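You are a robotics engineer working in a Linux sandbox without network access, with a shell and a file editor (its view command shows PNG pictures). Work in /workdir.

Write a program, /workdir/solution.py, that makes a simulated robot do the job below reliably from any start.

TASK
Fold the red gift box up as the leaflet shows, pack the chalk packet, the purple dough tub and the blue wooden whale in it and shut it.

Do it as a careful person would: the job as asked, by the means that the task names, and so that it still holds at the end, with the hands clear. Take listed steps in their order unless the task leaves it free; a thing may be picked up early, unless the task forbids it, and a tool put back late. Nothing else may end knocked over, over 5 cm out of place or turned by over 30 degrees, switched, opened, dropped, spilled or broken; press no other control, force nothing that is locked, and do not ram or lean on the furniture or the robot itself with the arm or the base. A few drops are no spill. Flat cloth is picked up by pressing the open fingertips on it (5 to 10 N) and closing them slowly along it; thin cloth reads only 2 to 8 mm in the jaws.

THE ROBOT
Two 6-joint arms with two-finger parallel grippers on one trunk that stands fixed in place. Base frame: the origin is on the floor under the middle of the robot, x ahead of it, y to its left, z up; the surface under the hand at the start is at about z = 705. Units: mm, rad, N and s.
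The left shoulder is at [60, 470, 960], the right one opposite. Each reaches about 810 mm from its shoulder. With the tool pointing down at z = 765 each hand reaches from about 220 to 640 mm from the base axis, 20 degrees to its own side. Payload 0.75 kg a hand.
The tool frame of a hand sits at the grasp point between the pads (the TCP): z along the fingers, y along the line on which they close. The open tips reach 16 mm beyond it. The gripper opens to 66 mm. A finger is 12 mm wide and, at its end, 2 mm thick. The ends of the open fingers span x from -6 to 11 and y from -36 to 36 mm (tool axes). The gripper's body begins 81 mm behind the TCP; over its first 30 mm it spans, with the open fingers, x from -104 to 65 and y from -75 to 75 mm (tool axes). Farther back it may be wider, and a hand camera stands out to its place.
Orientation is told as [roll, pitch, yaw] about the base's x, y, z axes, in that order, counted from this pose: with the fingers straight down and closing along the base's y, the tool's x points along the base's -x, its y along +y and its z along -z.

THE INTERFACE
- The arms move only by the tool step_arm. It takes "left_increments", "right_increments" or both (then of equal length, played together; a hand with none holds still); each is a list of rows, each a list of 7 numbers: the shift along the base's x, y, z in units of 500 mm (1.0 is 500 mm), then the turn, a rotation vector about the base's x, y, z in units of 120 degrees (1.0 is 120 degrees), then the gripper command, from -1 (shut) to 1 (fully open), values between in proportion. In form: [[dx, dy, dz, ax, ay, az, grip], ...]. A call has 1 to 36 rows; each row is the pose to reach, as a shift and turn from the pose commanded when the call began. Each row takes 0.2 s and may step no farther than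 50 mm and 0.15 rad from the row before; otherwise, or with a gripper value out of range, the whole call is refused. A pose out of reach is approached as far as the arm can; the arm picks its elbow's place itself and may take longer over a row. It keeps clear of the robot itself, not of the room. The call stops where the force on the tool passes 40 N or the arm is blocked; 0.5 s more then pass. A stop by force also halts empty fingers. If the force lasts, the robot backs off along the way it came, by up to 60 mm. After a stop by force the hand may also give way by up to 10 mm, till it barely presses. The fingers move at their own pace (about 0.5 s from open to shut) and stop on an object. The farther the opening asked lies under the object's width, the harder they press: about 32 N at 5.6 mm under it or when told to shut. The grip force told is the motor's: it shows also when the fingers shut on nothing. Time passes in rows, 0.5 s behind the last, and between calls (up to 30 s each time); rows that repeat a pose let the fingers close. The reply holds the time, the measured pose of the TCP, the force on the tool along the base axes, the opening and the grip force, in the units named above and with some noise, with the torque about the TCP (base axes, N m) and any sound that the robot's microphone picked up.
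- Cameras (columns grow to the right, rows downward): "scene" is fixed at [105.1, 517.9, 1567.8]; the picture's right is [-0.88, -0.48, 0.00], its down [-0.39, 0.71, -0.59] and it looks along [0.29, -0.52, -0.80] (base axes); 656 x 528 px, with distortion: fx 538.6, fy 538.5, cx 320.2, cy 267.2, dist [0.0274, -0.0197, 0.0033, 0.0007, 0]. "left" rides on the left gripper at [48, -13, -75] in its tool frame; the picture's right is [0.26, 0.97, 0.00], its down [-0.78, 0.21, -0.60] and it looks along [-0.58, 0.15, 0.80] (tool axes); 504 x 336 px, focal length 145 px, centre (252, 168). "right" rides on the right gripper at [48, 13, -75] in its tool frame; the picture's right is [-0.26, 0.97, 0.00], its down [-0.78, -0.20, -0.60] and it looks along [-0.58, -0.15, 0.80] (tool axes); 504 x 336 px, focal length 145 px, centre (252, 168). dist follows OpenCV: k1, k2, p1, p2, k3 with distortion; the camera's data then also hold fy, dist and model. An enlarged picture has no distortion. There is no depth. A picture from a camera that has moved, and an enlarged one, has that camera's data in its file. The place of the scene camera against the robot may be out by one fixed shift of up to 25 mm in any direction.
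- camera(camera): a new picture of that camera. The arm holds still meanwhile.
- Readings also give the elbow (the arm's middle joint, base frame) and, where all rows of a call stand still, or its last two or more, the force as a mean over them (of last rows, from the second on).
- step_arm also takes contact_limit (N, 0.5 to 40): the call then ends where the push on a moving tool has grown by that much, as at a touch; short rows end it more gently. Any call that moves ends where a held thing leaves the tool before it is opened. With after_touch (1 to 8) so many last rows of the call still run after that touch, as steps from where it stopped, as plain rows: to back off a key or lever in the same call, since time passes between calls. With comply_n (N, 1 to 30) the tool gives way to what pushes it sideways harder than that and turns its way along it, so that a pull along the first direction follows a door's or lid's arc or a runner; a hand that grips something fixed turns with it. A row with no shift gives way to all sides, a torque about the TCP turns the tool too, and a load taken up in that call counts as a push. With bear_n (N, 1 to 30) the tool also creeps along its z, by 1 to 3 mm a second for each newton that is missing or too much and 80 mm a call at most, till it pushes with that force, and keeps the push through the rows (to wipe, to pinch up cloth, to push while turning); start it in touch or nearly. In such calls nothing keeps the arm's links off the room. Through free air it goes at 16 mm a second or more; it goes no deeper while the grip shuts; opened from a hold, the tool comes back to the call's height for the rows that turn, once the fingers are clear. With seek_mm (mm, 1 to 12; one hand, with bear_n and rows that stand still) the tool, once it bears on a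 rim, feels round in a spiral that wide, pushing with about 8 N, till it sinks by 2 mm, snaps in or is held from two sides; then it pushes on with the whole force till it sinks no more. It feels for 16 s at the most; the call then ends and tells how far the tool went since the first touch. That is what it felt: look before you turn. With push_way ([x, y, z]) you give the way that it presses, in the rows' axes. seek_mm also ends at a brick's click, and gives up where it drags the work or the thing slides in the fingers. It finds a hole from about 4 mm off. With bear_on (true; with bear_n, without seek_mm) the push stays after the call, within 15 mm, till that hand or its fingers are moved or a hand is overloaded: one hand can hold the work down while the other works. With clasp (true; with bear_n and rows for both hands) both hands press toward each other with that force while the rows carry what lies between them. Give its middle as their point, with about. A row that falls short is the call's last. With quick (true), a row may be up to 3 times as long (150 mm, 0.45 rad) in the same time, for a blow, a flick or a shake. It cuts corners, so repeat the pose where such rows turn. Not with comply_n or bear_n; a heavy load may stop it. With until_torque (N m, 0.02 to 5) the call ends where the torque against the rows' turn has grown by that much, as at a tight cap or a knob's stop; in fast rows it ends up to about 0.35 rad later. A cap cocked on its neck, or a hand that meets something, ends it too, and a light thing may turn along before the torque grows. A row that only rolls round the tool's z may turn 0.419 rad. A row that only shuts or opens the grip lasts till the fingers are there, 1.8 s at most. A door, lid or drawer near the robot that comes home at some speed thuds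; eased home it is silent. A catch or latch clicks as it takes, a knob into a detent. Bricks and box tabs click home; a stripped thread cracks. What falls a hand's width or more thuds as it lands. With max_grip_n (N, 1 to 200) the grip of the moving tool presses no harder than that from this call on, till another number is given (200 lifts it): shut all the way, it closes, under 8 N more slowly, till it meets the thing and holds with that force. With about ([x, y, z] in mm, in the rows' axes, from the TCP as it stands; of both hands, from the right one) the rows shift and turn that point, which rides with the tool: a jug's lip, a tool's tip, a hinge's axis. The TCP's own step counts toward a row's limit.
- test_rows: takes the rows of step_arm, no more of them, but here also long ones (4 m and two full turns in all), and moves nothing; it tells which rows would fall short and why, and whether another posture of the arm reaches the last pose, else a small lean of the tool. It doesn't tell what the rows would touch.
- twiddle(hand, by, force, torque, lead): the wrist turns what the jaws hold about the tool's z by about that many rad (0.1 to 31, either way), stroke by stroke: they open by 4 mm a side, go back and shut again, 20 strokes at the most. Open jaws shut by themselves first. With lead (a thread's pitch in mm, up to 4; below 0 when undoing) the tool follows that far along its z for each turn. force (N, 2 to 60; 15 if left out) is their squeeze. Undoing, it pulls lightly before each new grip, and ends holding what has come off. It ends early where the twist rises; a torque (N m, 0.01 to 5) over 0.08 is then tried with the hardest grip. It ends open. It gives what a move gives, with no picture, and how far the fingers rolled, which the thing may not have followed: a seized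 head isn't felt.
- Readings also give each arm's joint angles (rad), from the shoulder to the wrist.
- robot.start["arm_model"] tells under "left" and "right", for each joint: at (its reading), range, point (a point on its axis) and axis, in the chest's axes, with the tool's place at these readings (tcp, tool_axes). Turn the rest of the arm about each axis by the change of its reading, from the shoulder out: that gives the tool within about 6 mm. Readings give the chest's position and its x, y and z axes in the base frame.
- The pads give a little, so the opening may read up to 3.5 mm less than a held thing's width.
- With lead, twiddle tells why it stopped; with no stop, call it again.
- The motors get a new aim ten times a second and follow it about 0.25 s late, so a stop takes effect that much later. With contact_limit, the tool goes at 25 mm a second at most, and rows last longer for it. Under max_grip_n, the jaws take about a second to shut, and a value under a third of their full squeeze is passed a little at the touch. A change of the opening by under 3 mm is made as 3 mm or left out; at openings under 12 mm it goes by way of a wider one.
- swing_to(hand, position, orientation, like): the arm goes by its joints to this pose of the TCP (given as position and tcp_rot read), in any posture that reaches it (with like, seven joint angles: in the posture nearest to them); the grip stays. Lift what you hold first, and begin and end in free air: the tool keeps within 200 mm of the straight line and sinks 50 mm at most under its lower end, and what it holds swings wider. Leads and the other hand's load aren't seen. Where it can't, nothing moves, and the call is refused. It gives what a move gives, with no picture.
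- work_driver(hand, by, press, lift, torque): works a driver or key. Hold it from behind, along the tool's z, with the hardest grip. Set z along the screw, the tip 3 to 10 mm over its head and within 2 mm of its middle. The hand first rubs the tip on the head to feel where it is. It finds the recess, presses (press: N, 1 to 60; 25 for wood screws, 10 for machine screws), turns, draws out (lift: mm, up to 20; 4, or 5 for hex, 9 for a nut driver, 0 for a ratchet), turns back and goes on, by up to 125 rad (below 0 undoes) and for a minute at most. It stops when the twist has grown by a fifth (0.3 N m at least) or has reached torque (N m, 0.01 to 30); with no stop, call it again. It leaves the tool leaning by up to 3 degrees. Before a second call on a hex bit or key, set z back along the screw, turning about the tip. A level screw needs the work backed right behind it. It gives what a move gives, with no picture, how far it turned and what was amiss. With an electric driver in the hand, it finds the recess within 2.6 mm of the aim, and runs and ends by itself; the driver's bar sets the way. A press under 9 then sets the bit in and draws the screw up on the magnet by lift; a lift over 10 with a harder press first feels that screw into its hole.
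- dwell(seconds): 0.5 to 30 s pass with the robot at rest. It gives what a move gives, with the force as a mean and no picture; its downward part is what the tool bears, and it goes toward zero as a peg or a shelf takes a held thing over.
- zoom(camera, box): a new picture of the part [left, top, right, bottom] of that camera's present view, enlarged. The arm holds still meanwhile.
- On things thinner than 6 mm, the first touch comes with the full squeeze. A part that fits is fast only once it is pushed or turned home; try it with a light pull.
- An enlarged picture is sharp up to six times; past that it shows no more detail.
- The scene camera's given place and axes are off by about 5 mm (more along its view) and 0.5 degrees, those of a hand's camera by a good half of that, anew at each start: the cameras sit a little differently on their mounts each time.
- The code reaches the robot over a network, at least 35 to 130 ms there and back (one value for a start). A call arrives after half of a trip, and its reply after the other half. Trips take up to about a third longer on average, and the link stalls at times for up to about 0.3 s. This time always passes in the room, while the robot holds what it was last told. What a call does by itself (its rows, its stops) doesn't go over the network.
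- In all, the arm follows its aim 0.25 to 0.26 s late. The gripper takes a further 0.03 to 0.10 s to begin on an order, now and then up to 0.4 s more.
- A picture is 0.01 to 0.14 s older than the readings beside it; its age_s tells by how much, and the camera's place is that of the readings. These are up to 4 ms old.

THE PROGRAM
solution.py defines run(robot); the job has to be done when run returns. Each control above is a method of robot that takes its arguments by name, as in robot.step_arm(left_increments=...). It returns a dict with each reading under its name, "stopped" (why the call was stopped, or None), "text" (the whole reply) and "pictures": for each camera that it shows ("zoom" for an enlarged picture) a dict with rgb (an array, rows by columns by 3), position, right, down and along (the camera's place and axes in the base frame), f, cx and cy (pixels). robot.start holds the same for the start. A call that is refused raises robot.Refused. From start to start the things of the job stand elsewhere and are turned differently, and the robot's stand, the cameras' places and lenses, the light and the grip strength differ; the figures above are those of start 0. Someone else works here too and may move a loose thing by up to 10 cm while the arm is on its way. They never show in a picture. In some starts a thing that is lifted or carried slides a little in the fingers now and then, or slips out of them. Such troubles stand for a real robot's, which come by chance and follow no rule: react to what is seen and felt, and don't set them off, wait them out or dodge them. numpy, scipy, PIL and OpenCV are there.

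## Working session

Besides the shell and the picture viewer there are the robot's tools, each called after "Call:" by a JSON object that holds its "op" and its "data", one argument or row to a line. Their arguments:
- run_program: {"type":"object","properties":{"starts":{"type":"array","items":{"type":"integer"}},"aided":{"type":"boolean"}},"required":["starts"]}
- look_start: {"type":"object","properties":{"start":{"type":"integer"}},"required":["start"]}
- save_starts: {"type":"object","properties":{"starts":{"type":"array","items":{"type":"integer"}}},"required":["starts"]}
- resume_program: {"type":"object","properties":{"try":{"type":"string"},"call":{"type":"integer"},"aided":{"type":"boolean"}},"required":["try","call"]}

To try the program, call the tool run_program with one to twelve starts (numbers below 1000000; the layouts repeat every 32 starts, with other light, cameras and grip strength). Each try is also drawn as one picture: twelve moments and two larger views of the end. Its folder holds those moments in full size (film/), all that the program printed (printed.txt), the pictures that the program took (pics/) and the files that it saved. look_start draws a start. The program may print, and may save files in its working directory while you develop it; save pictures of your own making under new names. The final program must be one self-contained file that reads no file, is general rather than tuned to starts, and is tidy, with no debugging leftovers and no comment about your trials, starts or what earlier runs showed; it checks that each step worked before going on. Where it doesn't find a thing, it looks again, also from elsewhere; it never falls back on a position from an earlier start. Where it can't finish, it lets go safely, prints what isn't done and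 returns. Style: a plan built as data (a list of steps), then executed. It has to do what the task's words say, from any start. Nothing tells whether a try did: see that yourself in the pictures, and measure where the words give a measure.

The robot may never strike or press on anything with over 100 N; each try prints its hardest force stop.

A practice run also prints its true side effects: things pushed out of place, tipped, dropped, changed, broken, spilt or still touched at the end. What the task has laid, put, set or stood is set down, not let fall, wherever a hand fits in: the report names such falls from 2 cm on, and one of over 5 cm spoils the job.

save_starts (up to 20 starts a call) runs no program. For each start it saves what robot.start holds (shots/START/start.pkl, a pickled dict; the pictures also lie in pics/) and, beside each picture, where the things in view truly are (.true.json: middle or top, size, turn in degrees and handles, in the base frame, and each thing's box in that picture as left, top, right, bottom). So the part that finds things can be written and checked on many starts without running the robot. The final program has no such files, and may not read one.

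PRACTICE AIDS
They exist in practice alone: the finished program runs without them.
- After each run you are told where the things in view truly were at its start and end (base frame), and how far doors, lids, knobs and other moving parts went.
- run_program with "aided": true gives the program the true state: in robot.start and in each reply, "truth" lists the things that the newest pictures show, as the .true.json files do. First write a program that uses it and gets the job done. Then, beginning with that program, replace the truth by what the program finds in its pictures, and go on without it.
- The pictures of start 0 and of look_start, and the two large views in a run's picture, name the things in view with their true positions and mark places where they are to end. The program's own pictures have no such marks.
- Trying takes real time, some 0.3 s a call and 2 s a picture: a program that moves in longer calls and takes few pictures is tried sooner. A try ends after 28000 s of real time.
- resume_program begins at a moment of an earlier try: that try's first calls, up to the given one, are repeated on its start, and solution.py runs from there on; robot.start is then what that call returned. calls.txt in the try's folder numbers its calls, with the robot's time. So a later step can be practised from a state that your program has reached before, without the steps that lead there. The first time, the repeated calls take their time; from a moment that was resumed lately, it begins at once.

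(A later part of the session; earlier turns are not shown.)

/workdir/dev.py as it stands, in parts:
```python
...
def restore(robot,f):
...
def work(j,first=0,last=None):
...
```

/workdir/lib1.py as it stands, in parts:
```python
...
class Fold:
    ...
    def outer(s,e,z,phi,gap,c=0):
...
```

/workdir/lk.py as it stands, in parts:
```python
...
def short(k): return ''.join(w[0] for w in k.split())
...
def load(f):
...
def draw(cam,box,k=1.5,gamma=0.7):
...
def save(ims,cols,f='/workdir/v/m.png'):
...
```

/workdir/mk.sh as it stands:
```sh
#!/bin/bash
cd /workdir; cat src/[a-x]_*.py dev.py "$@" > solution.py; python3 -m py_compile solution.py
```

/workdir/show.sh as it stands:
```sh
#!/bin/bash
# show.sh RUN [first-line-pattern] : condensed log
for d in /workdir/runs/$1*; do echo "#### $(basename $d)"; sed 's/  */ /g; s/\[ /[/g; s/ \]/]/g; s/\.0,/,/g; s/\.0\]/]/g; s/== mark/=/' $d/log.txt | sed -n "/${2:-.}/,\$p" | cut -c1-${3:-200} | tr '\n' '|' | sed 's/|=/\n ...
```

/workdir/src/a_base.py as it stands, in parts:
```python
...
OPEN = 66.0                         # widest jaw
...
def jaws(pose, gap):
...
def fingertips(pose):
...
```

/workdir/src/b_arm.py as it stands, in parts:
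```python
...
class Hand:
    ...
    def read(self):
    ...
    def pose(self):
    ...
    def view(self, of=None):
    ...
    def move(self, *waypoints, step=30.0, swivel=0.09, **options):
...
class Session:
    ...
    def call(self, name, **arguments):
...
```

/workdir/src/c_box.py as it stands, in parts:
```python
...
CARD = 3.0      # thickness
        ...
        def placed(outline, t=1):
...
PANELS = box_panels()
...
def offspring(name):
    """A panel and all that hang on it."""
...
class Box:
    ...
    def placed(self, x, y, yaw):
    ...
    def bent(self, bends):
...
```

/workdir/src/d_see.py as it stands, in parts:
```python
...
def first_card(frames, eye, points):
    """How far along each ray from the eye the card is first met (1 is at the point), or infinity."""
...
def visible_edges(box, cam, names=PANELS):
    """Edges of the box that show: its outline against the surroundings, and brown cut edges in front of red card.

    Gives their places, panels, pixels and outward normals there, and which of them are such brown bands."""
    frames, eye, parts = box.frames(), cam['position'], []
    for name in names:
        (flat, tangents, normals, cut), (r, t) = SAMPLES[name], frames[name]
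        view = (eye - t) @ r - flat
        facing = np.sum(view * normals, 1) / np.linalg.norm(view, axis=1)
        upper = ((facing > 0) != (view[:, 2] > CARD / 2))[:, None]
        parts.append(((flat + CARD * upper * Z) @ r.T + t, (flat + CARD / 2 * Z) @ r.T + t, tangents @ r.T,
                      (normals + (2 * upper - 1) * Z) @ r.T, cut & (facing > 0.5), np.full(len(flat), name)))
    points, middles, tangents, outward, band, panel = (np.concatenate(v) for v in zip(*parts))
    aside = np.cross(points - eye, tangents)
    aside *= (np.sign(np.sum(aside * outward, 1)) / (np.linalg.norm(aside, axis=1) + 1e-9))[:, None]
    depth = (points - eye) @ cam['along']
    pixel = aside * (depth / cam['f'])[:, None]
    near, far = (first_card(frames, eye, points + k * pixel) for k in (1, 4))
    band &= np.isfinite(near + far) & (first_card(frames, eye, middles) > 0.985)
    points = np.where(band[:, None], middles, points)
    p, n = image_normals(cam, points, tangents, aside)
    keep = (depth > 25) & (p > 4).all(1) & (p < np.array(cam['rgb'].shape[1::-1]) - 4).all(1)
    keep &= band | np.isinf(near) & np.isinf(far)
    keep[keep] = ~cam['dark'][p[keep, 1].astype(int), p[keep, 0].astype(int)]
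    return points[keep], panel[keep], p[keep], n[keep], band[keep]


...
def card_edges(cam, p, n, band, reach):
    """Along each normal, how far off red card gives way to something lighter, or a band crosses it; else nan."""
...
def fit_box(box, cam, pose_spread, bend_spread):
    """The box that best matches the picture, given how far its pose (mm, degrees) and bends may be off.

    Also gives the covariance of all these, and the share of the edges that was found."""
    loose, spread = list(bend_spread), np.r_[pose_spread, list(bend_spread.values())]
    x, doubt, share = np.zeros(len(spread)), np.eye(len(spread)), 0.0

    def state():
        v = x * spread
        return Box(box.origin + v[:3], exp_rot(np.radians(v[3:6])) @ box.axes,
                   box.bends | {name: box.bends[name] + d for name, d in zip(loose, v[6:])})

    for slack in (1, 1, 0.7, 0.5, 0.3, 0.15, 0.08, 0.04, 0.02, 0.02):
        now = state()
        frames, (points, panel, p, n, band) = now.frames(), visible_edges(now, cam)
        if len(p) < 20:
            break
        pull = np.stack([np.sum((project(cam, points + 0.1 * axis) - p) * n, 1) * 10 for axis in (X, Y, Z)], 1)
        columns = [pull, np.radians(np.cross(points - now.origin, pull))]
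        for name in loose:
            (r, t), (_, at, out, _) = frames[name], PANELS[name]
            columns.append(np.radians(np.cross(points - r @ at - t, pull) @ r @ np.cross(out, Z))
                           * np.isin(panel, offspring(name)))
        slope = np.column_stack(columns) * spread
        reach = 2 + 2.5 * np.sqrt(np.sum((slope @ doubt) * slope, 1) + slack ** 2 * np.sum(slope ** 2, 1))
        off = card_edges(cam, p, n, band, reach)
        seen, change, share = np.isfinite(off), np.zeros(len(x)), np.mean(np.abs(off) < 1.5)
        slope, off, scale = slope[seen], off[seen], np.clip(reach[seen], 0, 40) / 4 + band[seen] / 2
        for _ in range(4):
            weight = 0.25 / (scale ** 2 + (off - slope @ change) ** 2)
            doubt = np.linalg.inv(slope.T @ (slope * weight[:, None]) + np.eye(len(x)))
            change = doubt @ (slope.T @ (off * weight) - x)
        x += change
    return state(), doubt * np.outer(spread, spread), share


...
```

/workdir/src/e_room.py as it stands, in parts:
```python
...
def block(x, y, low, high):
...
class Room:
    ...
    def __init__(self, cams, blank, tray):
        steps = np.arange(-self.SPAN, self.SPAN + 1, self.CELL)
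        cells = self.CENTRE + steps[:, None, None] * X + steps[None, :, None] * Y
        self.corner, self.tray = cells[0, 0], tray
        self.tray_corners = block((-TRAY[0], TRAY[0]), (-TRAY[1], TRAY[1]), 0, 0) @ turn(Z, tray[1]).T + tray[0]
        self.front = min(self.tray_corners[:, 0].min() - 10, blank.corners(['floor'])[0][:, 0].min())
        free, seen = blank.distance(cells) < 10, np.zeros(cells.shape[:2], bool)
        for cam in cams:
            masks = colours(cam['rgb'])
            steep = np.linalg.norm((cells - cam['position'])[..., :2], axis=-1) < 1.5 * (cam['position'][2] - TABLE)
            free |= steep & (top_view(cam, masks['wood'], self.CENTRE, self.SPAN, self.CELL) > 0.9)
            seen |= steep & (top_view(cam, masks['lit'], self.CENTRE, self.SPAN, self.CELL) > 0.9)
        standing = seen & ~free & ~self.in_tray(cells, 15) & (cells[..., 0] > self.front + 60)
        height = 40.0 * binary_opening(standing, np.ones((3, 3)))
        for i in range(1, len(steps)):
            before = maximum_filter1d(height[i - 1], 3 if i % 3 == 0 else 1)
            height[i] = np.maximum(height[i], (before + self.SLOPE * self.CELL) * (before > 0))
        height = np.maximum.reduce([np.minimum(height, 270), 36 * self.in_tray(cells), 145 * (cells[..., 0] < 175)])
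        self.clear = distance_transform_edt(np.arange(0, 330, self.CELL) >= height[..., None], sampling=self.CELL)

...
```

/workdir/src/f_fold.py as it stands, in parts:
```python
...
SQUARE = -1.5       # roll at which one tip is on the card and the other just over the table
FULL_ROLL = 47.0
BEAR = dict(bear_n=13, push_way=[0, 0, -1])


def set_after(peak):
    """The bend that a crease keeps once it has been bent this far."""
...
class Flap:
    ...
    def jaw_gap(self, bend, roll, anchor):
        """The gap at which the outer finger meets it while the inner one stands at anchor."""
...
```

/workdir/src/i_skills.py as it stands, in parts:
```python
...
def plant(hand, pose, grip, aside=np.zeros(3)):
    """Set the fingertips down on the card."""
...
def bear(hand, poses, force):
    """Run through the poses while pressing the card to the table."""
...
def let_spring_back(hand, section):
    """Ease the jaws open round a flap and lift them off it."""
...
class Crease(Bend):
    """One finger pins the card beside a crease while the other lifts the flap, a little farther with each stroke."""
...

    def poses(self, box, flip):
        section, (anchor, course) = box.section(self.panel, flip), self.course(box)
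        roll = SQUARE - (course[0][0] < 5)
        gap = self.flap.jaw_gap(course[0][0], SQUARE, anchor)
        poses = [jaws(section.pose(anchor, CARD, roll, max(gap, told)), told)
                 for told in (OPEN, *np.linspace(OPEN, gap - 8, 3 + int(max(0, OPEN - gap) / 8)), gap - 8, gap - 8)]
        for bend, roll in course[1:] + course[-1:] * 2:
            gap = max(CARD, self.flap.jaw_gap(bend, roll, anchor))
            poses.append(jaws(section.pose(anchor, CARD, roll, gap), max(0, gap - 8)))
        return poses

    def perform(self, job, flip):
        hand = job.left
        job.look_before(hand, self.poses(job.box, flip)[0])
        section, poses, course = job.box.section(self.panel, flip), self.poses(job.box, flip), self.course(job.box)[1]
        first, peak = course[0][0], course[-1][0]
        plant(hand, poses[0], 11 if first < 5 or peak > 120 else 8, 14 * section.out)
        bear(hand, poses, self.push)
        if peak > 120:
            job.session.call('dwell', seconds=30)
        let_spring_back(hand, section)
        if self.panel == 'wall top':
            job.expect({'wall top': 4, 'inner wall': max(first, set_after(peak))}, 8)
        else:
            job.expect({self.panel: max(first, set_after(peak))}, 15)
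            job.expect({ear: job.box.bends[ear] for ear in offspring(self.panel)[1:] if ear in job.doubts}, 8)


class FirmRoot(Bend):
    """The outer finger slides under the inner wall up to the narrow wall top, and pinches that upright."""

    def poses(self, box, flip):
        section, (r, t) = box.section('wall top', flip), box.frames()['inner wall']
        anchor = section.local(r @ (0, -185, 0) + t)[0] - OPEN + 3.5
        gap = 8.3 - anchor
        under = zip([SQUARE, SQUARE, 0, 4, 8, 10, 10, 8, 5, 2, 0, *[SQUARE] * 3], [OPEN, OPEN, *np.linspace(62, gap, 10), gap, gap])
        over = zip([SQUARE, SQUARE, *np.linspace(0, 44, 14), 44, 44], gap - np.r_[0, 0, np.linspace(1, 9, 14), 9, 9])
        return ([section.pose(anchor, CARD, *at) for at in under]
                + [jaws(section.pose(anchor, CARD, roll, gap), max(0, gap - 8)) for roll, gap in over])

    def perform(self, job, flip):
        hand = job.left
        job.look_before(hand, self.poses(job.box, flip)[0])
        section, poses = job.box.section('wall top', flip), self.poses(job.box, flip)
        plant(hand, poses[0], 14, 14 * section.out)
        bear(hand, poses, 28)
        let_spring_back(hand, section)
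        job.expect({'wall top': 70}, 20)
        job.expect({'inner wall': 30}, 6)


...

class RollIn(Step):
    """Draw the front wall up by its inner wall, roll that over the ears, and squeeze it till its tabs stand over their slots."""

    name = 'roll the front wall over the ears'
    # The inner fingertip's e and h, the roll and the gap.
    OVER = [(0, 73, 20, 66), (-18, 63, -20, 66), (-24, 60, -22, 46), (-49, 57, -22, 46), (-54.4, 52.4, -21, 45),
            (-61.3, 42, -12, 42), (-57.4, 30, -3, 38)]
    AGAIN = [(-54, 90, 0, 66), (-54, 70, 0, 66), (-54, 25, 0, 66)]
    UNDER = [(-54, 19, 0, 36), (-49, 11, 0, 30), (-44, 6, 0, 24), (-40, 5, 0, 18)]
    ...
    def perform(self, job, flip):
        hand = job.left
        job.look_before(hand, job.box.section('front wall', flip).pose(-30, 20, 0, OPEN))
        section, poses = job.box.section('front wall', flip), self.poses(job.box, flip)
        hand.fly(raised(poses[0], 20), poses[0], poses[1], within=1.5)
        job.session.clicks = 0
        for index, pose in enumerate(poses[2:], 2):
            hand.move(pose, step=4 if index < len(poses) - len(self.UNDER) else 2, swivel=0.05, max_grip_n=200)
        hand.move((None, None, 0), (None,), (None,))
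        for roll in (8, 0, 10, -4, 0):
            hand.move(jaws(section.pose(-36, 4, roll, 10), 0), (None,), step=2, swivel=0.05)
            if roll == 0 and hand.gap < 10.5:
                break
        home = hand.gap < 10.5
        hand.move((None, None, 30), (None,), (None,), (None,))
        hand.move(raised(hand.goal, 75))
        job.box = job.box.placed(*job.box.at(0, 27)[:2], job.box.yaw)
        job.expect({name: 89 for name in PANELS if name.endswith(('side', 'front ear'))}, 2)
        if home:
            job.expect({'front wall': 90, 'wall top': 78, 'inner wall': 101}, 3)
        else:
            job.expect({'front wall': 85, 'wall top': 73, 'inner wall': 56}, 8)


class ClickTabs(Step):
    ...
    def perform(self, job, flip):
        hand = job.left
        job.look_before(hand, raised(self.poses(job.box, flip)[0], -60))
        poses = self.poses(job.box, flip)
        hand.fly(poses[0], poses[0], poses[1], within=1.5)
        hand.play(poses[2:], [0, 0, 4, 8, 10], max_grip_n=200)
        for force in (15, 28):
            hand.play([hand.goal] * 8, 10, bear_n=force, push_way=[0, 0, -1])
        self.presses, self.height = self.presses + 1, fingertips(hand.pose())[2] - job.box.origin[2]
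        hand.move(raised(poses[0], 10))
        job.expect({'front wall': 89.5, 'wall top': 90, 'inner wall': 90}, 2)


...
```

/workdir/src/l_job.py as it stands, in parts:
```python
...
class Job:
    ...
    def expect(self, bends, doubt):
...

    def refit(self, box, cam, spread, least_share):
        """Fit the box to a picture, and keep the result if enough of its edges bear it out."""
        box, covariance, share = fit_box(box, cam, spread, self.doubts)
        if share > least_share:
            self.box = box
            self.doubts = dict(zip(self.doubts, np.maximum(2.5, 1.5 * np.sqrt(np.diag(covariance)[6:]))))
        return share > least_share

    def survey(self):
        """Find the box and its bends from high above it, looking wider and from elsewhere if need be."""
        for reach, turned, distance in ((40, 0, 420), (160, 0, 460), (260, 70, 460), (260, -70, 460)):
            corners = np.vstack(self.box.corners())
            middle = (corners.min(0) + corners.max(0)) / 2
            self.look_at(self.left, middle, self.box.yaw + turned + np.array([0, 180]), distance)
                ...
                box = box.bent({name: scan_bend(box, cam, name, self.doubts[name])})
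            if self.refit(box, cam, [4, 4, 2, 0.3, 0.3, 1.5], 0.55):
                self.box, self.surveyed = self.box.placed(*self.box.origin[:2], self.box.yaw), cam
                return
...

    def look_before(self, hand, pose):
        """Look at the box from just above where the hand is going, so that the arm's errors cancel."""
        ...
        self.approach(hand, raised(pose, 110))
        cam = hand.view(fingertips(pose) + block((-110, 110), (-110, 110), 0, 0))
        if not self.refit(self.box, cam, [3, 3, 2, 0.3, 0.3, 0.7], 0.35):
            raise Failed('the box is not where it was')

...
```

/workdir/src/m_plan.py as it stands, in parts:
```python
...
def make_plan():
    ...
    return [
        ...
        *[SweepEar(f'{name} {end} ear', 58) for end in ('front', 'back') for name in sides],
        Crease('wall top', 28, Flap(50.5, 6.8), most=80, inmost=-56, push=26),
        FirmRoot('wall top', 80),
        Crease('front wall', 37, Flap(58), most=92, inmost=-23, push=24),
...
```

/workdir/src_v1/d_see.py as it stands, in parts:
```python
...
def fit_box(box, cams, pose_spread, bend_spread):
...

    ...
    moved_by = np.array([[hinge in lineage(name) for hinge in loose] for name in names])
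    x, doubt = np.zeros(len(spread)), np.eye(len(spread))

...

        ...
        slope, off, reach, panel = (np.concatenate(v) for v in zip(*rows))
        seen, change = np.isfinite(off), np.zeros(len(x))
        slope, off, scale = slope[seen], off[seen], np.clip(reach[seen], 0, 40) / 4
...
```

View /workdir/v/m.png

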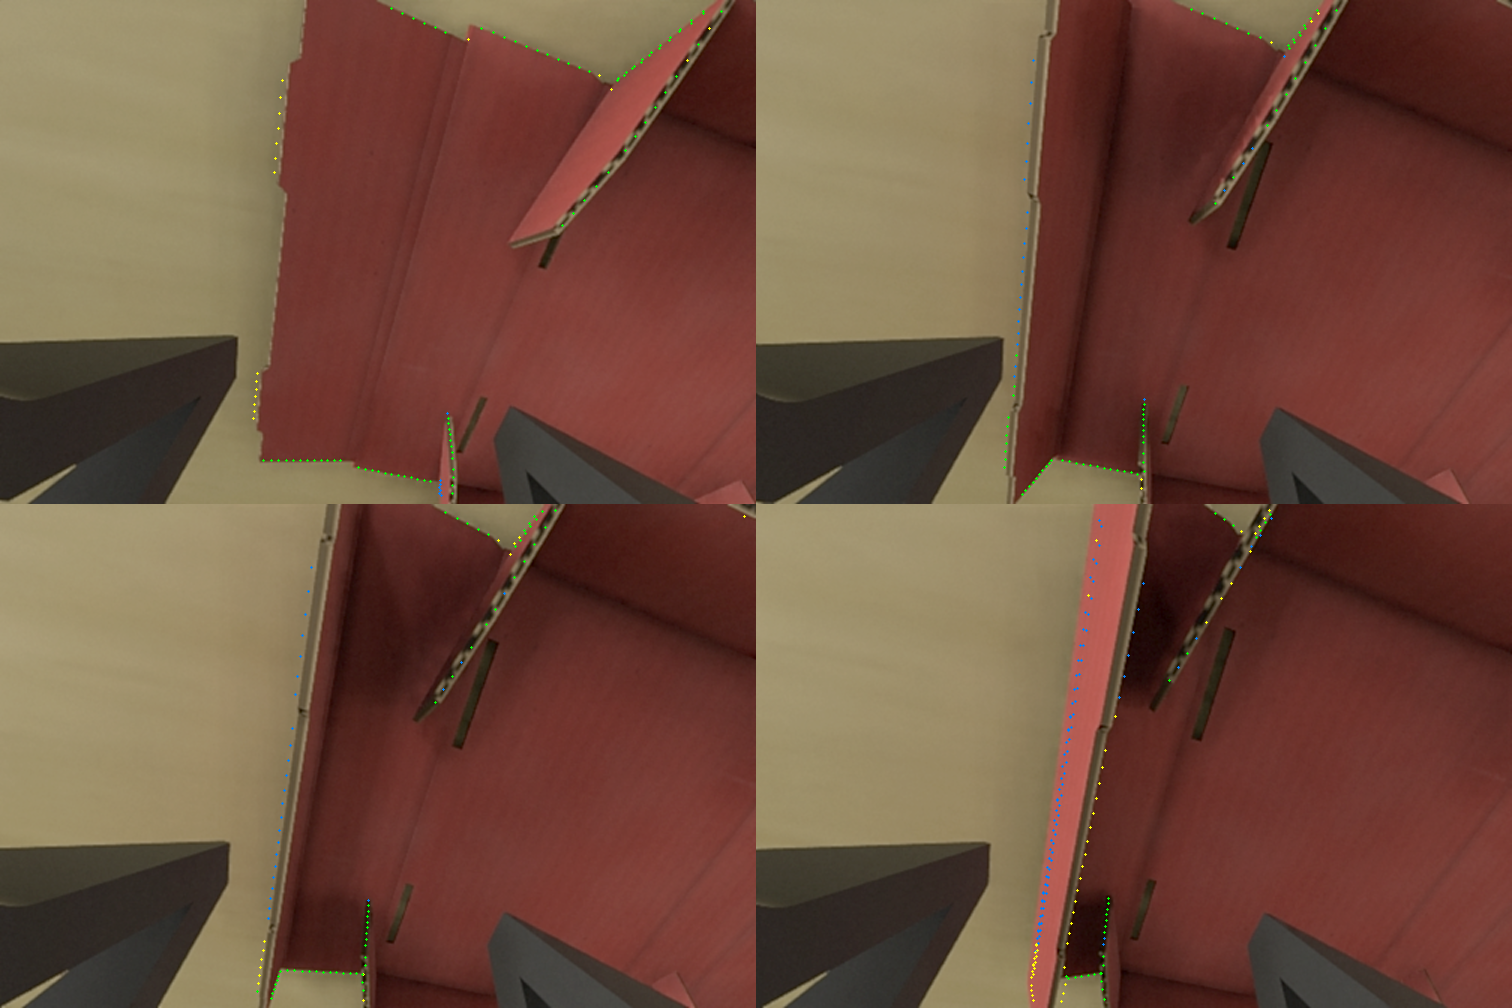

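```bash
cd /workdir && python3 - <<'E'
def sub(p,a,b,n=1):
    s=open(p).read();assert a in s,(p,a);open(p,'w').write(s.replace(a,b) if n==0 else s.replace(a,b,n))
p='src/d_see.py'
sub(p,"x, doubt, share = np.zeros(len(spread)), np.eye(len(spread)), 0.0","x, doubt = np.zeros(len(spread)), np.eye(len(spread))")
sub(p,"""        if len(p) < 20:
            break
""","""        if len(p) < 20:
            return box, doubt, 0.0
""")
sub(p,"seen, change, share = np.isfinite(off), np.zeros(len(x)), np.mean(np.abs(off) < 1.5)","seen, change = np.isfinite(off), np.zeros(len(x))")
sub(p,"""    return state(), doubt * np.outer(spread, spread), share
""","""    near = np.maximum(2, 3 * np.linalg.norm(pull, axis=1))
    return state(), doubt * np.outer(spread, spread), np.mean(np.isfinite(card_edges(cam, p, n, band, near)))
""")
p='src/l_job.py'
sub(p,"""            self.doubts = dict(zip(self.doubts, np.maximum(2.5, 1.5 * np.sqrt(np.diag(covariance)[6:]))))
""","""            left = np.maximum(2.5, 1.5 * np.sqrt(np.diag(covariance)[6:]))
            self.doubts = {name: min(doubt, new) for (name, doubt), new in zip(self.doubts.items(), left)}
""")
sub(p,"""    def refit(""","""    def lock(self, bends):
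        \"\"\"Take note of creases that can no longer move.\"\"\"
        self.box = self.box.bent(bends)
        self.doubts = {name: doubt for name, doubt in self.doubts.items() if name not in bends}

    def refit(""")
p='src/f_fold.py'
sub(p,"BEAR = dict(bear_n=13, push_way=[0, 0, -1])\n","")
p='src/i_skills.py'
s=open(p).read()
a=s.index("    def poses(self, box, flip):\n        section, (anchor, course)");b=s.index("class FirmRoot")
s=s[:a]+'''    def poses(self, box, flip):
        """A flap that lies low is caught by the friction on its edge alone, so the box is dragged by it to press harder."""
        section, (anchor, course) = box.section(self.panel, flip), self.course(box)
        first = course[0][0]
        roll, drag = SQUARE - 0.7 * (first < 5), 12 * (first < 15)
        gap = self.flap.jaw_gap(first, SQUARE, anchor)
        closing = np.linspace(OPEN, gap, 3 + int(max(0, OPEN - gap) / 8))
        poses = [jaws(section.pose(anchor, CARD, roll, max(gap, told)), told) for told in closing]
        poses += [jaws(section.pose(anchor - share * drag, CARD, roll, gap), gap - 8 - 2 * share * drag) for share in (0.2, 0.4, 0.6)]
        for bend, roll in course[1:] + course[-1:] * 2:
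            gap, share = max(CARD, self.flap.jaw_gap(bend, roll, anchor)), min(1, 0.6 + (bend - first) / 60)
            under = 8 + 1.4 * drag * np.clip((45 - bend) / 15, 0, 1)
            poses.append(jaws(section.pose(anchor - share * drag, CARD, roll, gap), max(0, gap - under)))
        return poses

    def perform(self, job, flip):
        hand = job.left
        job.look_before(hand, self.poses(job.box, flip)[0])
        section, poses, course = job.box.section(self.panel, flip), self.poses(job.box, flip), self.course(job.box)[1]
        first, peak = course[0][0], course[-1][0]
        plant(hand, poses[0], 13 if first < 15 else 11 if peak > 120 else 8, 14 * section.out)
        bear(hand, poses, 29 if first < 15 else self.push)
        if peak > 120:
            job.session.call('dwell', seconds=30)
        let_spring_back(hand, section)
        rest = max(first, set_after(peak))
        if self.panel == 'wall top':
            job.expect({'wall top': rest / 2, 'inner wall': rest / 2}, 10)
        else:
            job.expect({self.panel: rest}, 15)
            job.expect({ear: job.box.bends[ear] for ear in offspring(self.panel)[1:] if 'ear' in ear}, 8)


'''+s[b:]
open(p,'w').write(s)
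sub(p,"""        job.expect({'wall top': 70}, 20)
        job.expect({'inner wall': 30}, 6)""","""        job.expect({'wall top': 65}, 20)
        job.expect({'inner wall': job.box.bends['inner wall']}, 6)""")
sub(p,"""        job.expect({name: 89 for name in PANELS if name.endswith(('side', 'front ear'))}, 2)
        if home:
            job.expect({'front wall': 90, 'wall top': 78, 'inner wall': 101}, 3)
        else:
""","""        job.expect({name: 89 for name in PANELS if name.endswith(('side', 'front ear'))}, 2)
        if job.session.clicks >= 2:
            job.lock(FRONT_HOME)
        elif home:
            job.expect({'front wall': 90, 'wall top': 78, 'inner wall': 101}, 3)
        else:
""")
sub(p,"""        job.expect({'front wall': 89.5, 'wall top': 90, 'inner wall': 90}, 2)""","""        job.lock(FRONT_HOME)""")
sub(p,"""class RollIn(Step):""","""FRONT_HOME = {name: 89.5 for name in PANELS if name.endswith(('side', 'front ear', 'front wall', 'wall top', 'inner wall'))}


class RollIn(Step):""")
sub('src/m_plan.py',"Crease('wall top', 28,","Crease('wall top', 25,")
sub('src/m_plan.py',"FirmRoot('wall top', 80)","FirmRoot('wall top', 72)")
sub('src/e_room.py',"145 * (cells[..., 0] < 175)","145 * (cells[..., 0] < 185)")
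E
cat > t.py <<'E'
from lk import *
for f in sorted(glob.glob('runs/063_start29/looks/*.pkl'))[:]:
    d=load(f)
    if int(f[-7:-4])>445: continue
    out=[f[-7:-4],d['kind']]
    for sh in ((0,0),(25,0),(0,-25)):
        p=d['prior'] if d['kind']=='l' else d['got']
        b,c,s=fit_box(p.placed(*(p.origin[:2]+sh),p.yaw),d['cam'],[3,3,2,.3,.3,.7],d['doubts'])
        out+=['%.2f/%.0f'%(s,np.linalg.norm(b.origin-d['got'].origin))]
    print(*out,end=' | ')
E
python3 t.py
```

```text
038 S 0.99/0 0.61/10 0.46/21 | 062 l 0.77/0 0.01/25 0.61/26 | 072 S 0.98/0 0.16/24 0.46/22 | 075 l 0.88/0 0.00/26 0.87/25 | 086 S 0.96/1 0.96/1 0.46/21 | 089 l 0.42/0 0.00/25 0.37/25 | 100 S 0.96/0 0.96/1 0.46/22 | 103 l 0.56/0 0.00/25 0.44/25 | 112 S 0.97/0 0.34/20 0.46/21 | 115 l 0.91/0 0.00/28 0.89/25 | 123 S 0.96/0 0.96/1 0.46/22 | 126 l 0.96/0 0.00/26 0.98/24 | 138 S 0.95/0 0.39/19 0.45/23 | 141 l 0.90/0 0.00/23 0.74/24 | 149 S 0.94/0 0.94/0 0.44/23 | 152 l 0.90/0 0.00/23 0.73/24 | 163 S 0.94/0 0.94/0 0.45/23 | 166 l 0.92/0 0.00/23 0.81/24 | 178 S 0.95/0 0.96/0 0.49/22 | 181 l 0.67/0 0.18/19 0.55/24 | 193 S 0.93/0 0.93/0 0.50/21 | 196 l 0.98/0 0.05/25 0.92/26 | 208 S 0.95/0 0.95/0 0.95/1 | 211 l 0.75/0 0.06/25 0.55/24 | 224 S 0.96/0 0.96/0 0.45/21 | 227 l 0.93/0 0.01/23 0.52/28 | 238 S 0.97/0 0.97/0 0.96/0 | 241 l 0.96/0 0.21/24 0.31/24 | 250 S 0.95/0 0.19/22 0.95/1 | 253 l 0.94/0 0.21/25 0.32/25 | 264 S 0.97/0 0.19/22 0.93/1 | 267 l 0.96/0 0.22/25 0.30/24 | 277 S 0.98/0 0.98/1 0.35/24 | 280 l 0.93/0 0.23/25 0.50/21 | 290 S 0.98/0 0.98/0 0.42/21 | 293 l 0.95/0 0.48/22 0.63/17 | 302 S 0.99/0 0.23/23 0.44/25 | 306 l 0.97/0 0.63/23 0.08/25 | 317 S 0.99/0 0.22/23 0.50/25 | 321 l 0.39/4 0.77/20 0.14/24 | 326 S 0.98/0 0.23/23 0.50/19 | 330 l 0.39/4 0.57/25 0.15/24 | 335 S 0.98/0 0.22/22 0.50/23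 | 339 l 0.34/4 0.65/21 0.15/24 | 344 S 0.98/0 0.22/23 0.49/21 | 348 l 0.54/0 0.76/22 0.14/28 | 358 S 0.94/1 0.40/20 0.52/17 | 362 l 0.74/2 0.12/25 0.54/25 | 367 S 0.93/0 0.41/20 0.21/23 | 371 l 0.76/0 0.00/25 0.48/26 | 382 S 0.95/1 0.39/22 0.95/1 | 386 l 0.83/0 0.62/20 0.28/28 | 414 S 0.98/1 0.28/23 0.98/3 | 417 l 0.99/0 0.16/21 0.13/27 | 427 S 0.98/0 0.98/1 0.98/3 | 430 l 0.99/0 0.18/21 0.13/27 | 440 S 0.99/2 0.99/3 0.98/3 | 443 l 0.99/0 0.16/21 0.13/27 | 
```

```bash
cd /workdir && python3 - <<'E'
def sub(p,a,b,n=1):
    s=open(p).read();assert a in s,(p,a);open(p,'w').write(s.replace(a,b) if n==0 else s.replace(a,b,n))
p='src/l_job.py'
sub(p,"""        cam = hand.view(fingertips(pose) + block((-110, 110), (-110, 110), 0, 0))
        if not self.refit(self.box, cam, [3, 3, 2, 0.3, 0.3, 0.7], 0.35):""","""        if not self.refit(self.box, hand.view(), [3, 3, 2, 0.3, 0.3, 0.7], 0.6):""")
sub(p,"[4, 4, 2, 0.3, 0.3, 1.5], 0.55)","[4, 4, 2, 0.3, 0.3, 1.5], 0.8 - reach / 1500)")
E
cat > r.py <<'E'
def run(robot):
    j=restore(robot,'063_start29/st/414');j.lock(FRONT_HOME);j.surveyed=None
    work(j,13)
E
./mk.sh r.py
```

```text
(no output)
```

Call:
{"op": "resume_program", "data": {
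  "try": "063_start29",
  "call": 414,
  "aided": true
}}

```text
start 29: the program ran to its end; ended at 1494 s after 281 calls; force stops 6, the hardest at 44 N; side effects: none; picture: runs/067_start29/film.png
truly, at the start (base frame, mm): red gift box middle [504.0, 307.0, 706.0], turned -6.0 degrees; chalk packet middle [495.0, -142.0, 720.0], turned -67.0 degrees; red gift box inside top [504.0, 309.0, 708.0], turned -6.0 degrees; purple dough tub middle [417.0, -179.0, 725.0], turned -72.0 degrees; blue wooden whale middle [333.0, -190.0, 720.0], turned -80.0 degrees; red gift box left front ear middle [376.0, 218.0, 706.0], turned to -0.0 degrees (shut 90.0, open 0.0); red gift box left side middle [387.0, 320.0, 706.0], turned to 0.0 degrees (shut 90.0, open 0.0); red gift box front wall middle [493.0, 205.0, 706.0], turned to -0.0 degrees (shut 90.0, open 0.0); red gift box wall top middle [490.0, 177.0, 706.0], turned to -0.0 degrees (shut 90.0, open 0.0); tray of presents middle [414.0, -169.0, 712.0], turned -72.0 degrees; red gift box inner wall middle [487.0, 148.0, 706.0], turned to -0.0 degrees (shut 90.0, open 0.0); red gift box left back ear middle [398.0, 421.0, 706.0], turned to 0.0 degrees (shut 90.0, open 0.0); red gift box right front ear middle [609.0, 193.0, 706.0], turned to -0.0 degrees (shut 90.0, open 0.0); red gift box back wall middle [515.0, 409.0, 706.0], turned to -0.0 degrees (shut 90.0, open 0.0); red gift box right side middle [620.0, 295.0, 706.0], turned to 0.0 degrees (shut 90.0, open 0.0); left birch drawer middle [431.0, 194.0, 591.0], slid to 0.0 (shut 0.0, open 304.0)
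truly, at the end (base frame, mm): red gift box middle [355.0, 229.0, 706.0], turned 171.0 degrees; chalk packet middle [495.0, -142.0, 720.0], turned -67.0 degrees; red gift box inside top [354.0, 228.0, 708.0], turned 171.0 degrees; purple dough tub middle [417.0, -179.0, 725.0], turned -72.0 degrees; blue wooden whale middle [333.0, -190.0, 720.0], turned -80.0 degrees; red gift box lid flap middle [327.0, 59.0, 870.0], turned to 99.1 degrees (shut 90.0, open 0.0); red gift box right lid wing middle [248.0, 107.0, 816.0], turned to 94.7 degrees (shut 90.0, open 0.0); red gift box left lid wing middle [417.0, 79.0, 816.0], turned to 94.7 degrees (shut 90.0, open 0.0); red gift box lid middle [330.0, 79.0, 802.0], turned to 10.8 degrees (shut 90.0, open 0.0); red gift box wall top middle [366.0, 302.0, 758.0], turned to 84.5 degrees (shut 90.0, open 0.0); glockenspiel mallet middle [562.0, -420.0, 713.0], turned -90.0 degrees; red gift box right back ear middle [281.0, 169.0, 732.0], turned to 92.7 degrees (shut 90.0, open 0.0); red gift box left back ear middle [405.0, 145.0, 732.0], turned to 86.8 degrees (shut 90.0, open 0.0); red gift box back wall middle [340.0, 136.0, 725.0], turned to 45.3 degrees (shut 90.0, open 0.0); red gift box right side middle [264.0, 244.0, 732.0], turned to 89.4 degrees (shut 90.0, open 0.0); red gift box left side middle [445.0, 215.0, 732.0], turned to 89.8 degrees (shut 90.0, open 0.0)
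truly, parts that move: red gift box left front ear turns from 90 (shut) to 0 (open) degrees: -0 at the start, -0 to 89.6 on the way, 89.6 at the end; red gift box left side turns from 90 (shut) to 0 (open) degrees: 0 at the start, 0 to 89.8 on the way, 89.8 at the end; red gift box front wall turns from 90 (shut) to 0 (open) degrees: -0 at the start, -0 to 90.5 on the way, 89.5 at the end; red gift box wall top turns from 90 (shut) to 0 (open) degrees: -0 at the start, -0 to 84.5 on the way, 84.5 at the end; red gift box inner wall turns from 90 (shut) to 0 (open) degrees: -0 at the start, -0 to 97.7 on the way, 94.7 at the end; red gift box left back ear turns from 90 (shut) to 0 (open) degrees: 0 at the start, 0 to 145.1 on the way, 86.8 at the end; red gift box right front ear turns from 90 (shut) to 0 (open) degrees: -0 at the start, -0 to 90 on the way, 89.6 at the end; red gift box back wall turns from 90 (shut) to 0 (open) degrees: -0 at the start, -0.3 to 90.5 on the way, 45.3 at the end
```

```bash
cd /workdir && ./show.sh 067
```

```text
#### 067_start29
= 414 13 fold the right lid wing t760| S 417 0.98 457,338/-4 [5 -9 -1] wt=90/81 iw=90/98 | try -1 ease 0.8 0.0 57.0| l 420 0.98 459,340/-4 [7 -6 0] | call 424 step_arm row 27 passed its limit at 44 N | S 429 0.95 457,337/-4 [5 -9 -1] wt=90/81 iw=90/98 rlw=21/19 | try -1 ease 0.9 21.0 160.0| l 432 0.97 459,340/-4 [7 -6 0] rlw=16/19 | S 445 0.98 454,338/-4 [4 -8 0] wt=90/82 iw=90/98 rlw=37/40 | try -1 ease 1.1 37.0 160.0| l 448 0.98 458,340/-4 [7 -6 0] | S 461 0.97 459,335/-4 [4 -8 0] wt=90/82 iw=90/98 rlw=100/95 
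= 461 14 fold the left lid wing t905| try 1 ease 1.7 0.0 57.0| l 464 0.99 462,338/-4 [7 -6 2] | call 469 step_arm row 7 passed its limit at 40 N | S 475 0.98 463,334/-5 [4 -9 -1] wt=90/82 iw=90/98 rlw=101/95 llw=3/1 | try 1 ease 1.6 3.0 60.0| l 478 1.00 465,336/-5 [7 -7 2] llw=1/1 | call 483 step_arm row 7 passed its limit at 40 N | S 489 0.97 467,333/-6 [4 -9 0] wt=90/82 iw=90/98 rlw=101/95 llw=2/2 | try 1 ease 1.5 2.0 59.0| l 492 1.00 469,336/-6 [6 -7 2] | call 496 step_arm row 8 passed its limit at 40 N | S 502 0.98 468,333/-7 [3 -9 0] wt=90/82 iw=90/98 llw=-1/2 | try 1 ease 1.5 0.0 57.0| l 505 1.00 470,335/-7 [5 -6 2] | call 508 step_arm row 8 passed its limit at 40 N | S 514 0.97 473,332/-8 [5 -9 -1] wt=90/82 iw=90/98 rlw=101/95 llw=5/1 | try 1 ease 1.4 5.0 62.0| l 517 1.00 475,334/-8 [7 -7 2] llw=2/1 | call 520 step_arm row 8 passed its limit at 40 N | S 526 0.97 478,330/-9 [5 -9 -1] wt=90/82 iw=90/98 rlw=101/95 llw=7/1 | try 1 ease 1.3 7.0 64.0| l 529 0.99 480,332/-9 [7 -7 2] llw=3/1 | call 535 step_arm row 3 the held thing left the tool; C=M | S 540 0.96 487,328/-11 [5 -9 -1] wt=90/82 iw=90/98 rlw=101/95 llw=24/29 | move [488. 328. -11.] [468. 328. 4.] 2| l 543 0.95 488,331/-11 [6 -7 -3] wt=90/82 iw=90/98 | S 553 0.96 469,330/3 [5 -8 0] wt=90/82 iw=90/98 rlw=101/95 | try 1 ease 1.0 27.0 160.0| l 556 1.00 472,332/3 [7 -6 2] | S 568 0.90 471,329/3 [6 -9 0] wt=90/82 iw=90/97 rlw=104/95 llw=93/95 
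= 568 15 fold the lid flap t1089| try 1 ease 2.5 0.0 57.0| l 571 0.92 471,330/3 [6 -7 2] wt=90/82 rlw=100/95 llw=93/95 | call 577 step_arm row 3 the held thing left the tool; C=M | S 582 0.81 471,323/3 [5 -11 -4] wt=90/82 iw=90/97 lf=27/? rlw=102/95 llw=98/95 | try 1 ease 1.0 27.0 160.0| l 585 0.67 469,328/3 [4 -6 2] wt=90/82 lf=23/25 rlw=100/95 llw=102/95 | S 598 0.94 468,325/2 [5 -11 -4] wt=90/82 iw=90/97 lf=82/? rlw=101/95 llw=151/95 | try 1 ease 1.1 82.0 160.0| l 601 0.85 469,327/2 [6 -9 1] wt=90/82 rlw=100/95 llw=151/95 | S 611 0.97 469,326/2 [5 -11 -4] wt=90/82 iw=90/97 lf=100/? rlw=102/95 llw=164/95 
= 611 16 fold the right back ear t1229| try 1 ease 2.6| l 614 0.99 467,328/2 [4 -8 -2] wt=90/82 iw=90/97 rlw=101/95 llw=164/95 | S 627 0.96 475,325/1 [5 -8 2] wt=90/82 iw=90/97 lf=106/99 rs=97/90 rbe=95/93 rlw=105/95 llw=160/95 
= 627 17 fold the left back ear t1283| try -1 ease 3.0| l 630 0.93 474,326/1 [5 -6 -1] wt=90/82 lf=106/99 rlw=101/95 llw=157/95 | S 641 0.98 465,320/3 [4 -8 1] wt=90/82 iw=90/97 lf=105/99 rs=96/90 rlw=103/95 ls=91/89 lbe=86/85 llw=157/95 | try -1 ease 3.1| l 644 0.96 464,322/3 [3 -6 -1] wt=90/82 lf=105/99 llw=154/95 | S 655 0.98 459,316/5 [4 -8 1] wt=90/82 iw=90/97 lf=105/99 rs=96/90 rlw=103/95 ls=91/89 lbe=88/87 llw=158/95 
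= 655 18 fold the back wall t1389| move [459. 316. 5.] [379. 336. 170.] 13| l 658 0.85 461,317/5 [6 -6 0] wt=90/82 iw=90/97 llw=158/95 | S 671 0.86 377,339/170 [3 -8 1] wt=90/82 iw=90/97 lf=105/99 rlw=103/95 ls=96/90 llw=132/95 | try ('left', 1, 0, 120) ease 1.4| l 674 0.87 382,340/170 [9 -7 1] wt=90/82 iw=90/97 rlw=103/95 ls=98/90 llw=132/? | S 695 0.91 355,223/170 [1 -6 -3] bw=42/45 rlw=104/95 llw=97/95 
= 695 end|bw=45 lbe=87 llw=95 ls=90 l=11 lf=99 rbe=93 rlw=95 rs=89 wt=84 @355,229,706 y171 t0|
```

```bash
cd /workdir && cat > t.py <<'E'
from lk import *
ims=[]
for n in (568,582,585,695):
    d=load('runs/067_start29/looks/%d.pkl'%n);print(n,{short(k):round(v) for k,v in d['doubts'].items()})
    ims+=[draw(d['cam'],d['got'],756/d['cam']['rgb'].shape[1])]
save(ims,2)
E
python3 t.py
```

```text
568 {'rbe': 2, 'lbe': 2, 'rlw': 2, 'llw': 15}
582 {'rbe': 2, 'lbe': 2, 'rlw': 2, 'llw': 15, 'lf': 15}
585 {'rbe': 2, 'lbe': 2, 'rlw': 2, 'llw': 15, 'lf': 15}
695 {'rbe': 2, 'lbe': 2, 'rlw': 2, 'llw': 14, 'lf': 2, 'rs': 2, 'ls': 2, 'bw': 15, 'l': 5}
```

View /workdir/v/m.png

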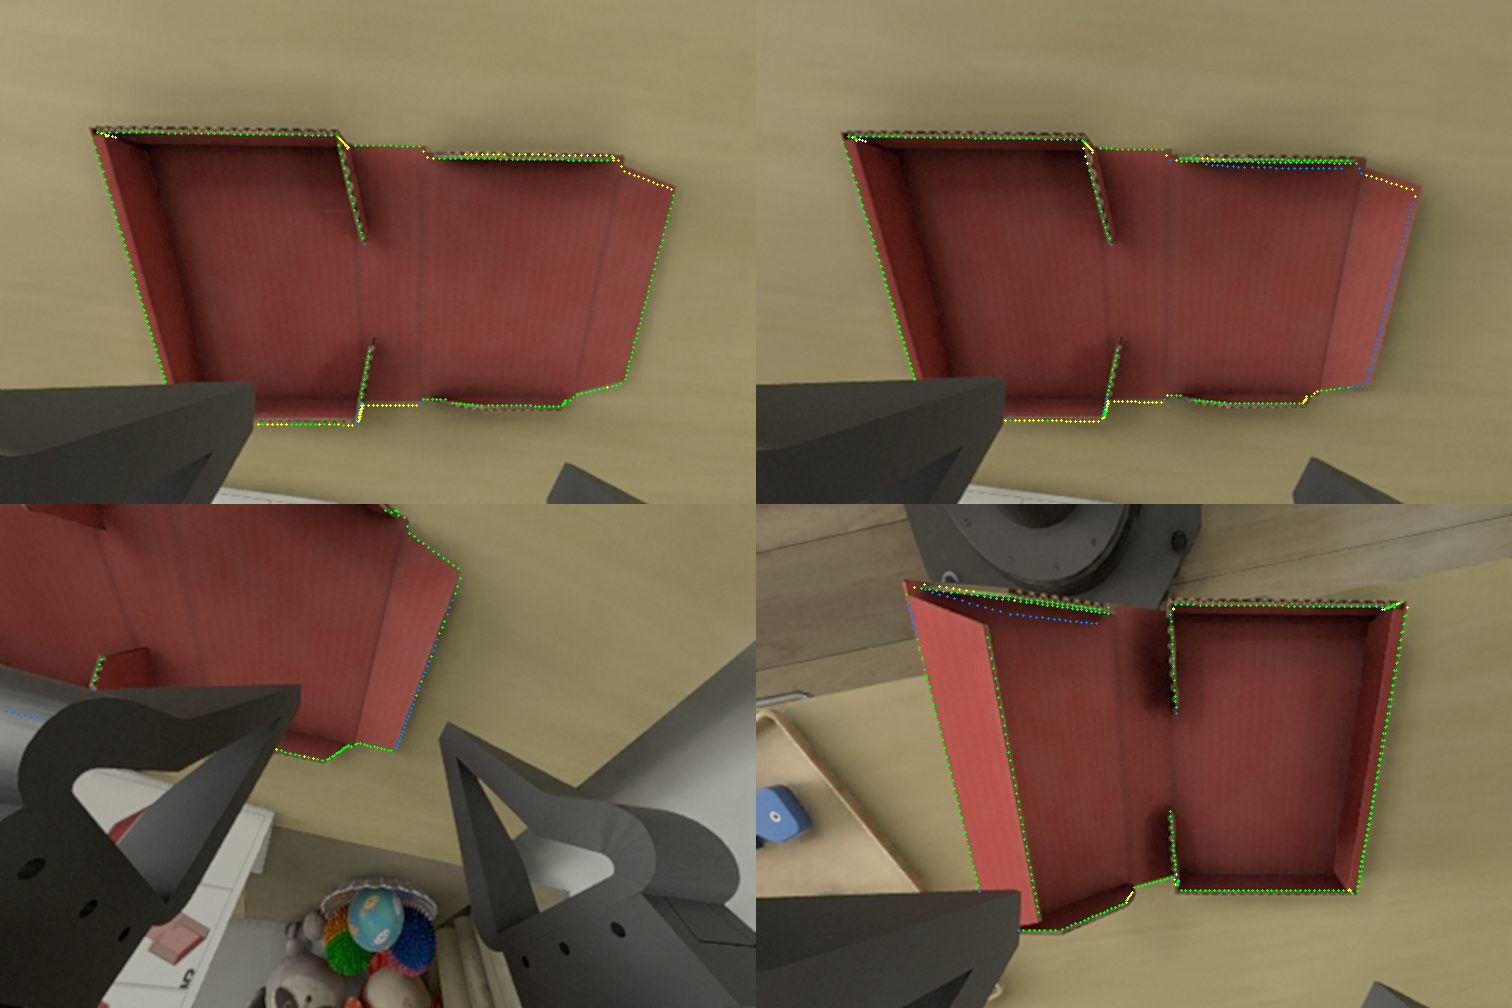

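```bash
cd /workdir && cat > t.py <<'E'
from lk import *
import collections
E=collections.defaultdict(list);S=[];O=[]
for f in sorted(glob.glob('runs/063_start29/looks/*.pkl'))[:40]+sorted(glob.glob('runs/067_start29/looks/*.pkl')):
    d=load(f)
    if d['kind']!='S' or not d['truth']: continue
    p=d['got'].bent({k:d['truth'].bends[k] for k in PANELS if k in d['fresh']});D={k:5 for k in d['doubts']}
    b,c,s=fit_box(p,d['cam'],[4,4,2,.3,.3,1.5],D);S+=[s];O+=[b.origin-d['truth'].origin]
    for k in D:
        if k in d['fresh']: E[k]+=[b.bends[k]-d['truth'].bends[k]]
print(np.mean(S).round(3),np.mean(O,0),np.std(O,0),{short(k):'%.1f±%.1f'%(np.mean(v),np.std(v)) for k,v in E.items()})
E
python3 t.py; cp src/d_see.py /tmp/d_see0.py; python3 - <<'E'
def sub(p,a,b,n=1):
    s=open(p).read();assert a in s,(p,a);open(p,'w').write(s.replace(a,b) if n==0 else s.replace(a,b,n))
p='/workdir/src/d_see.py'
sub(p,"cut & (facing > 0.5), np.full(len(flat), name)))","cut * facing, np.full(len(flat), name)))")
sub(p,"points, middles, tangents, outward, band, panel =","points, middles, tangents, outward, showing, panel =")
sub(p,"    band &= np.isfinite(near + far) & (first_card(frames, eye, middles) > 0.985)\n    points = np.where(band[:, None], middles, points)","    band = (showing > 0.5) & np.isfinite(near + far) & (first_card(frames, eye, middles) > 0.985)\n    points = np.where(showing[:, None] > 0, middles, points)")
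E
python3 t.py; sed -i 's/points = np.where(showing\[:, None\] > 0, middles, points)/points = np.where(band[:, None], middles, np.where(showing[:, None] > 0, 2 * middles - points, points))/' src/d_see.py; python3 t.py
```

```text
0.954 [ 3.3 -9.1 -1.3] [1.2 1.  1.6] {'rs': '2.6±2.2', 'ls': '3.0±1.1', 'rfe': '-0.2±0.6', 'lfe': '-1.5±0.3', 'rbe': '-0.6±1.1', 'lbe': '-1.3±1.2', 'iw': '5.3±0.6', 'rlw': '4.7±3.1', 'llw': '0.0±2.1', 'lf': '4.9±1.3', 'bw': '-2.7±0.0', 'l': '1.2±0.0'}
0.957 [ 3.4 -9.  -1.3] [1.  1.1 1.8] {'rs': '1.0±2.1', 'ls': '1.4±0.9', 'rfe': '0.4±0.8', 'lfe': '-0.2±0.2', 'rbe': '-0.2±1.4', 'lbe': '-1.1±1.2', 'iw': '4.7±0.6', 'rlw': '3.3±2.3', 'llw': '0.2±2.0', 'lf': '3.1±1.9', 'bw': '-1.5±0.0', 'l': '0.1±0.0'}
0.964 [ 3.  -8.9 -1. ] [0.6 0.7 0.9] {'rs': '-0.6±1.9', 'ls': '-0.1±1.0', 'rfe': '0.9±0.7', 'lfe': '0.7±0.1', 'rbe': '-0.4±0.9', 'lbe': '-0.7±0.7', 'iw': '4.1±0.5', 'rlw': '1.2±1.8', 'llw': '-1.1±1.4', 'lf': '1.3±1.8', 'bw': '-1.6±0.0', 'l': '0.5±0.0'}
```

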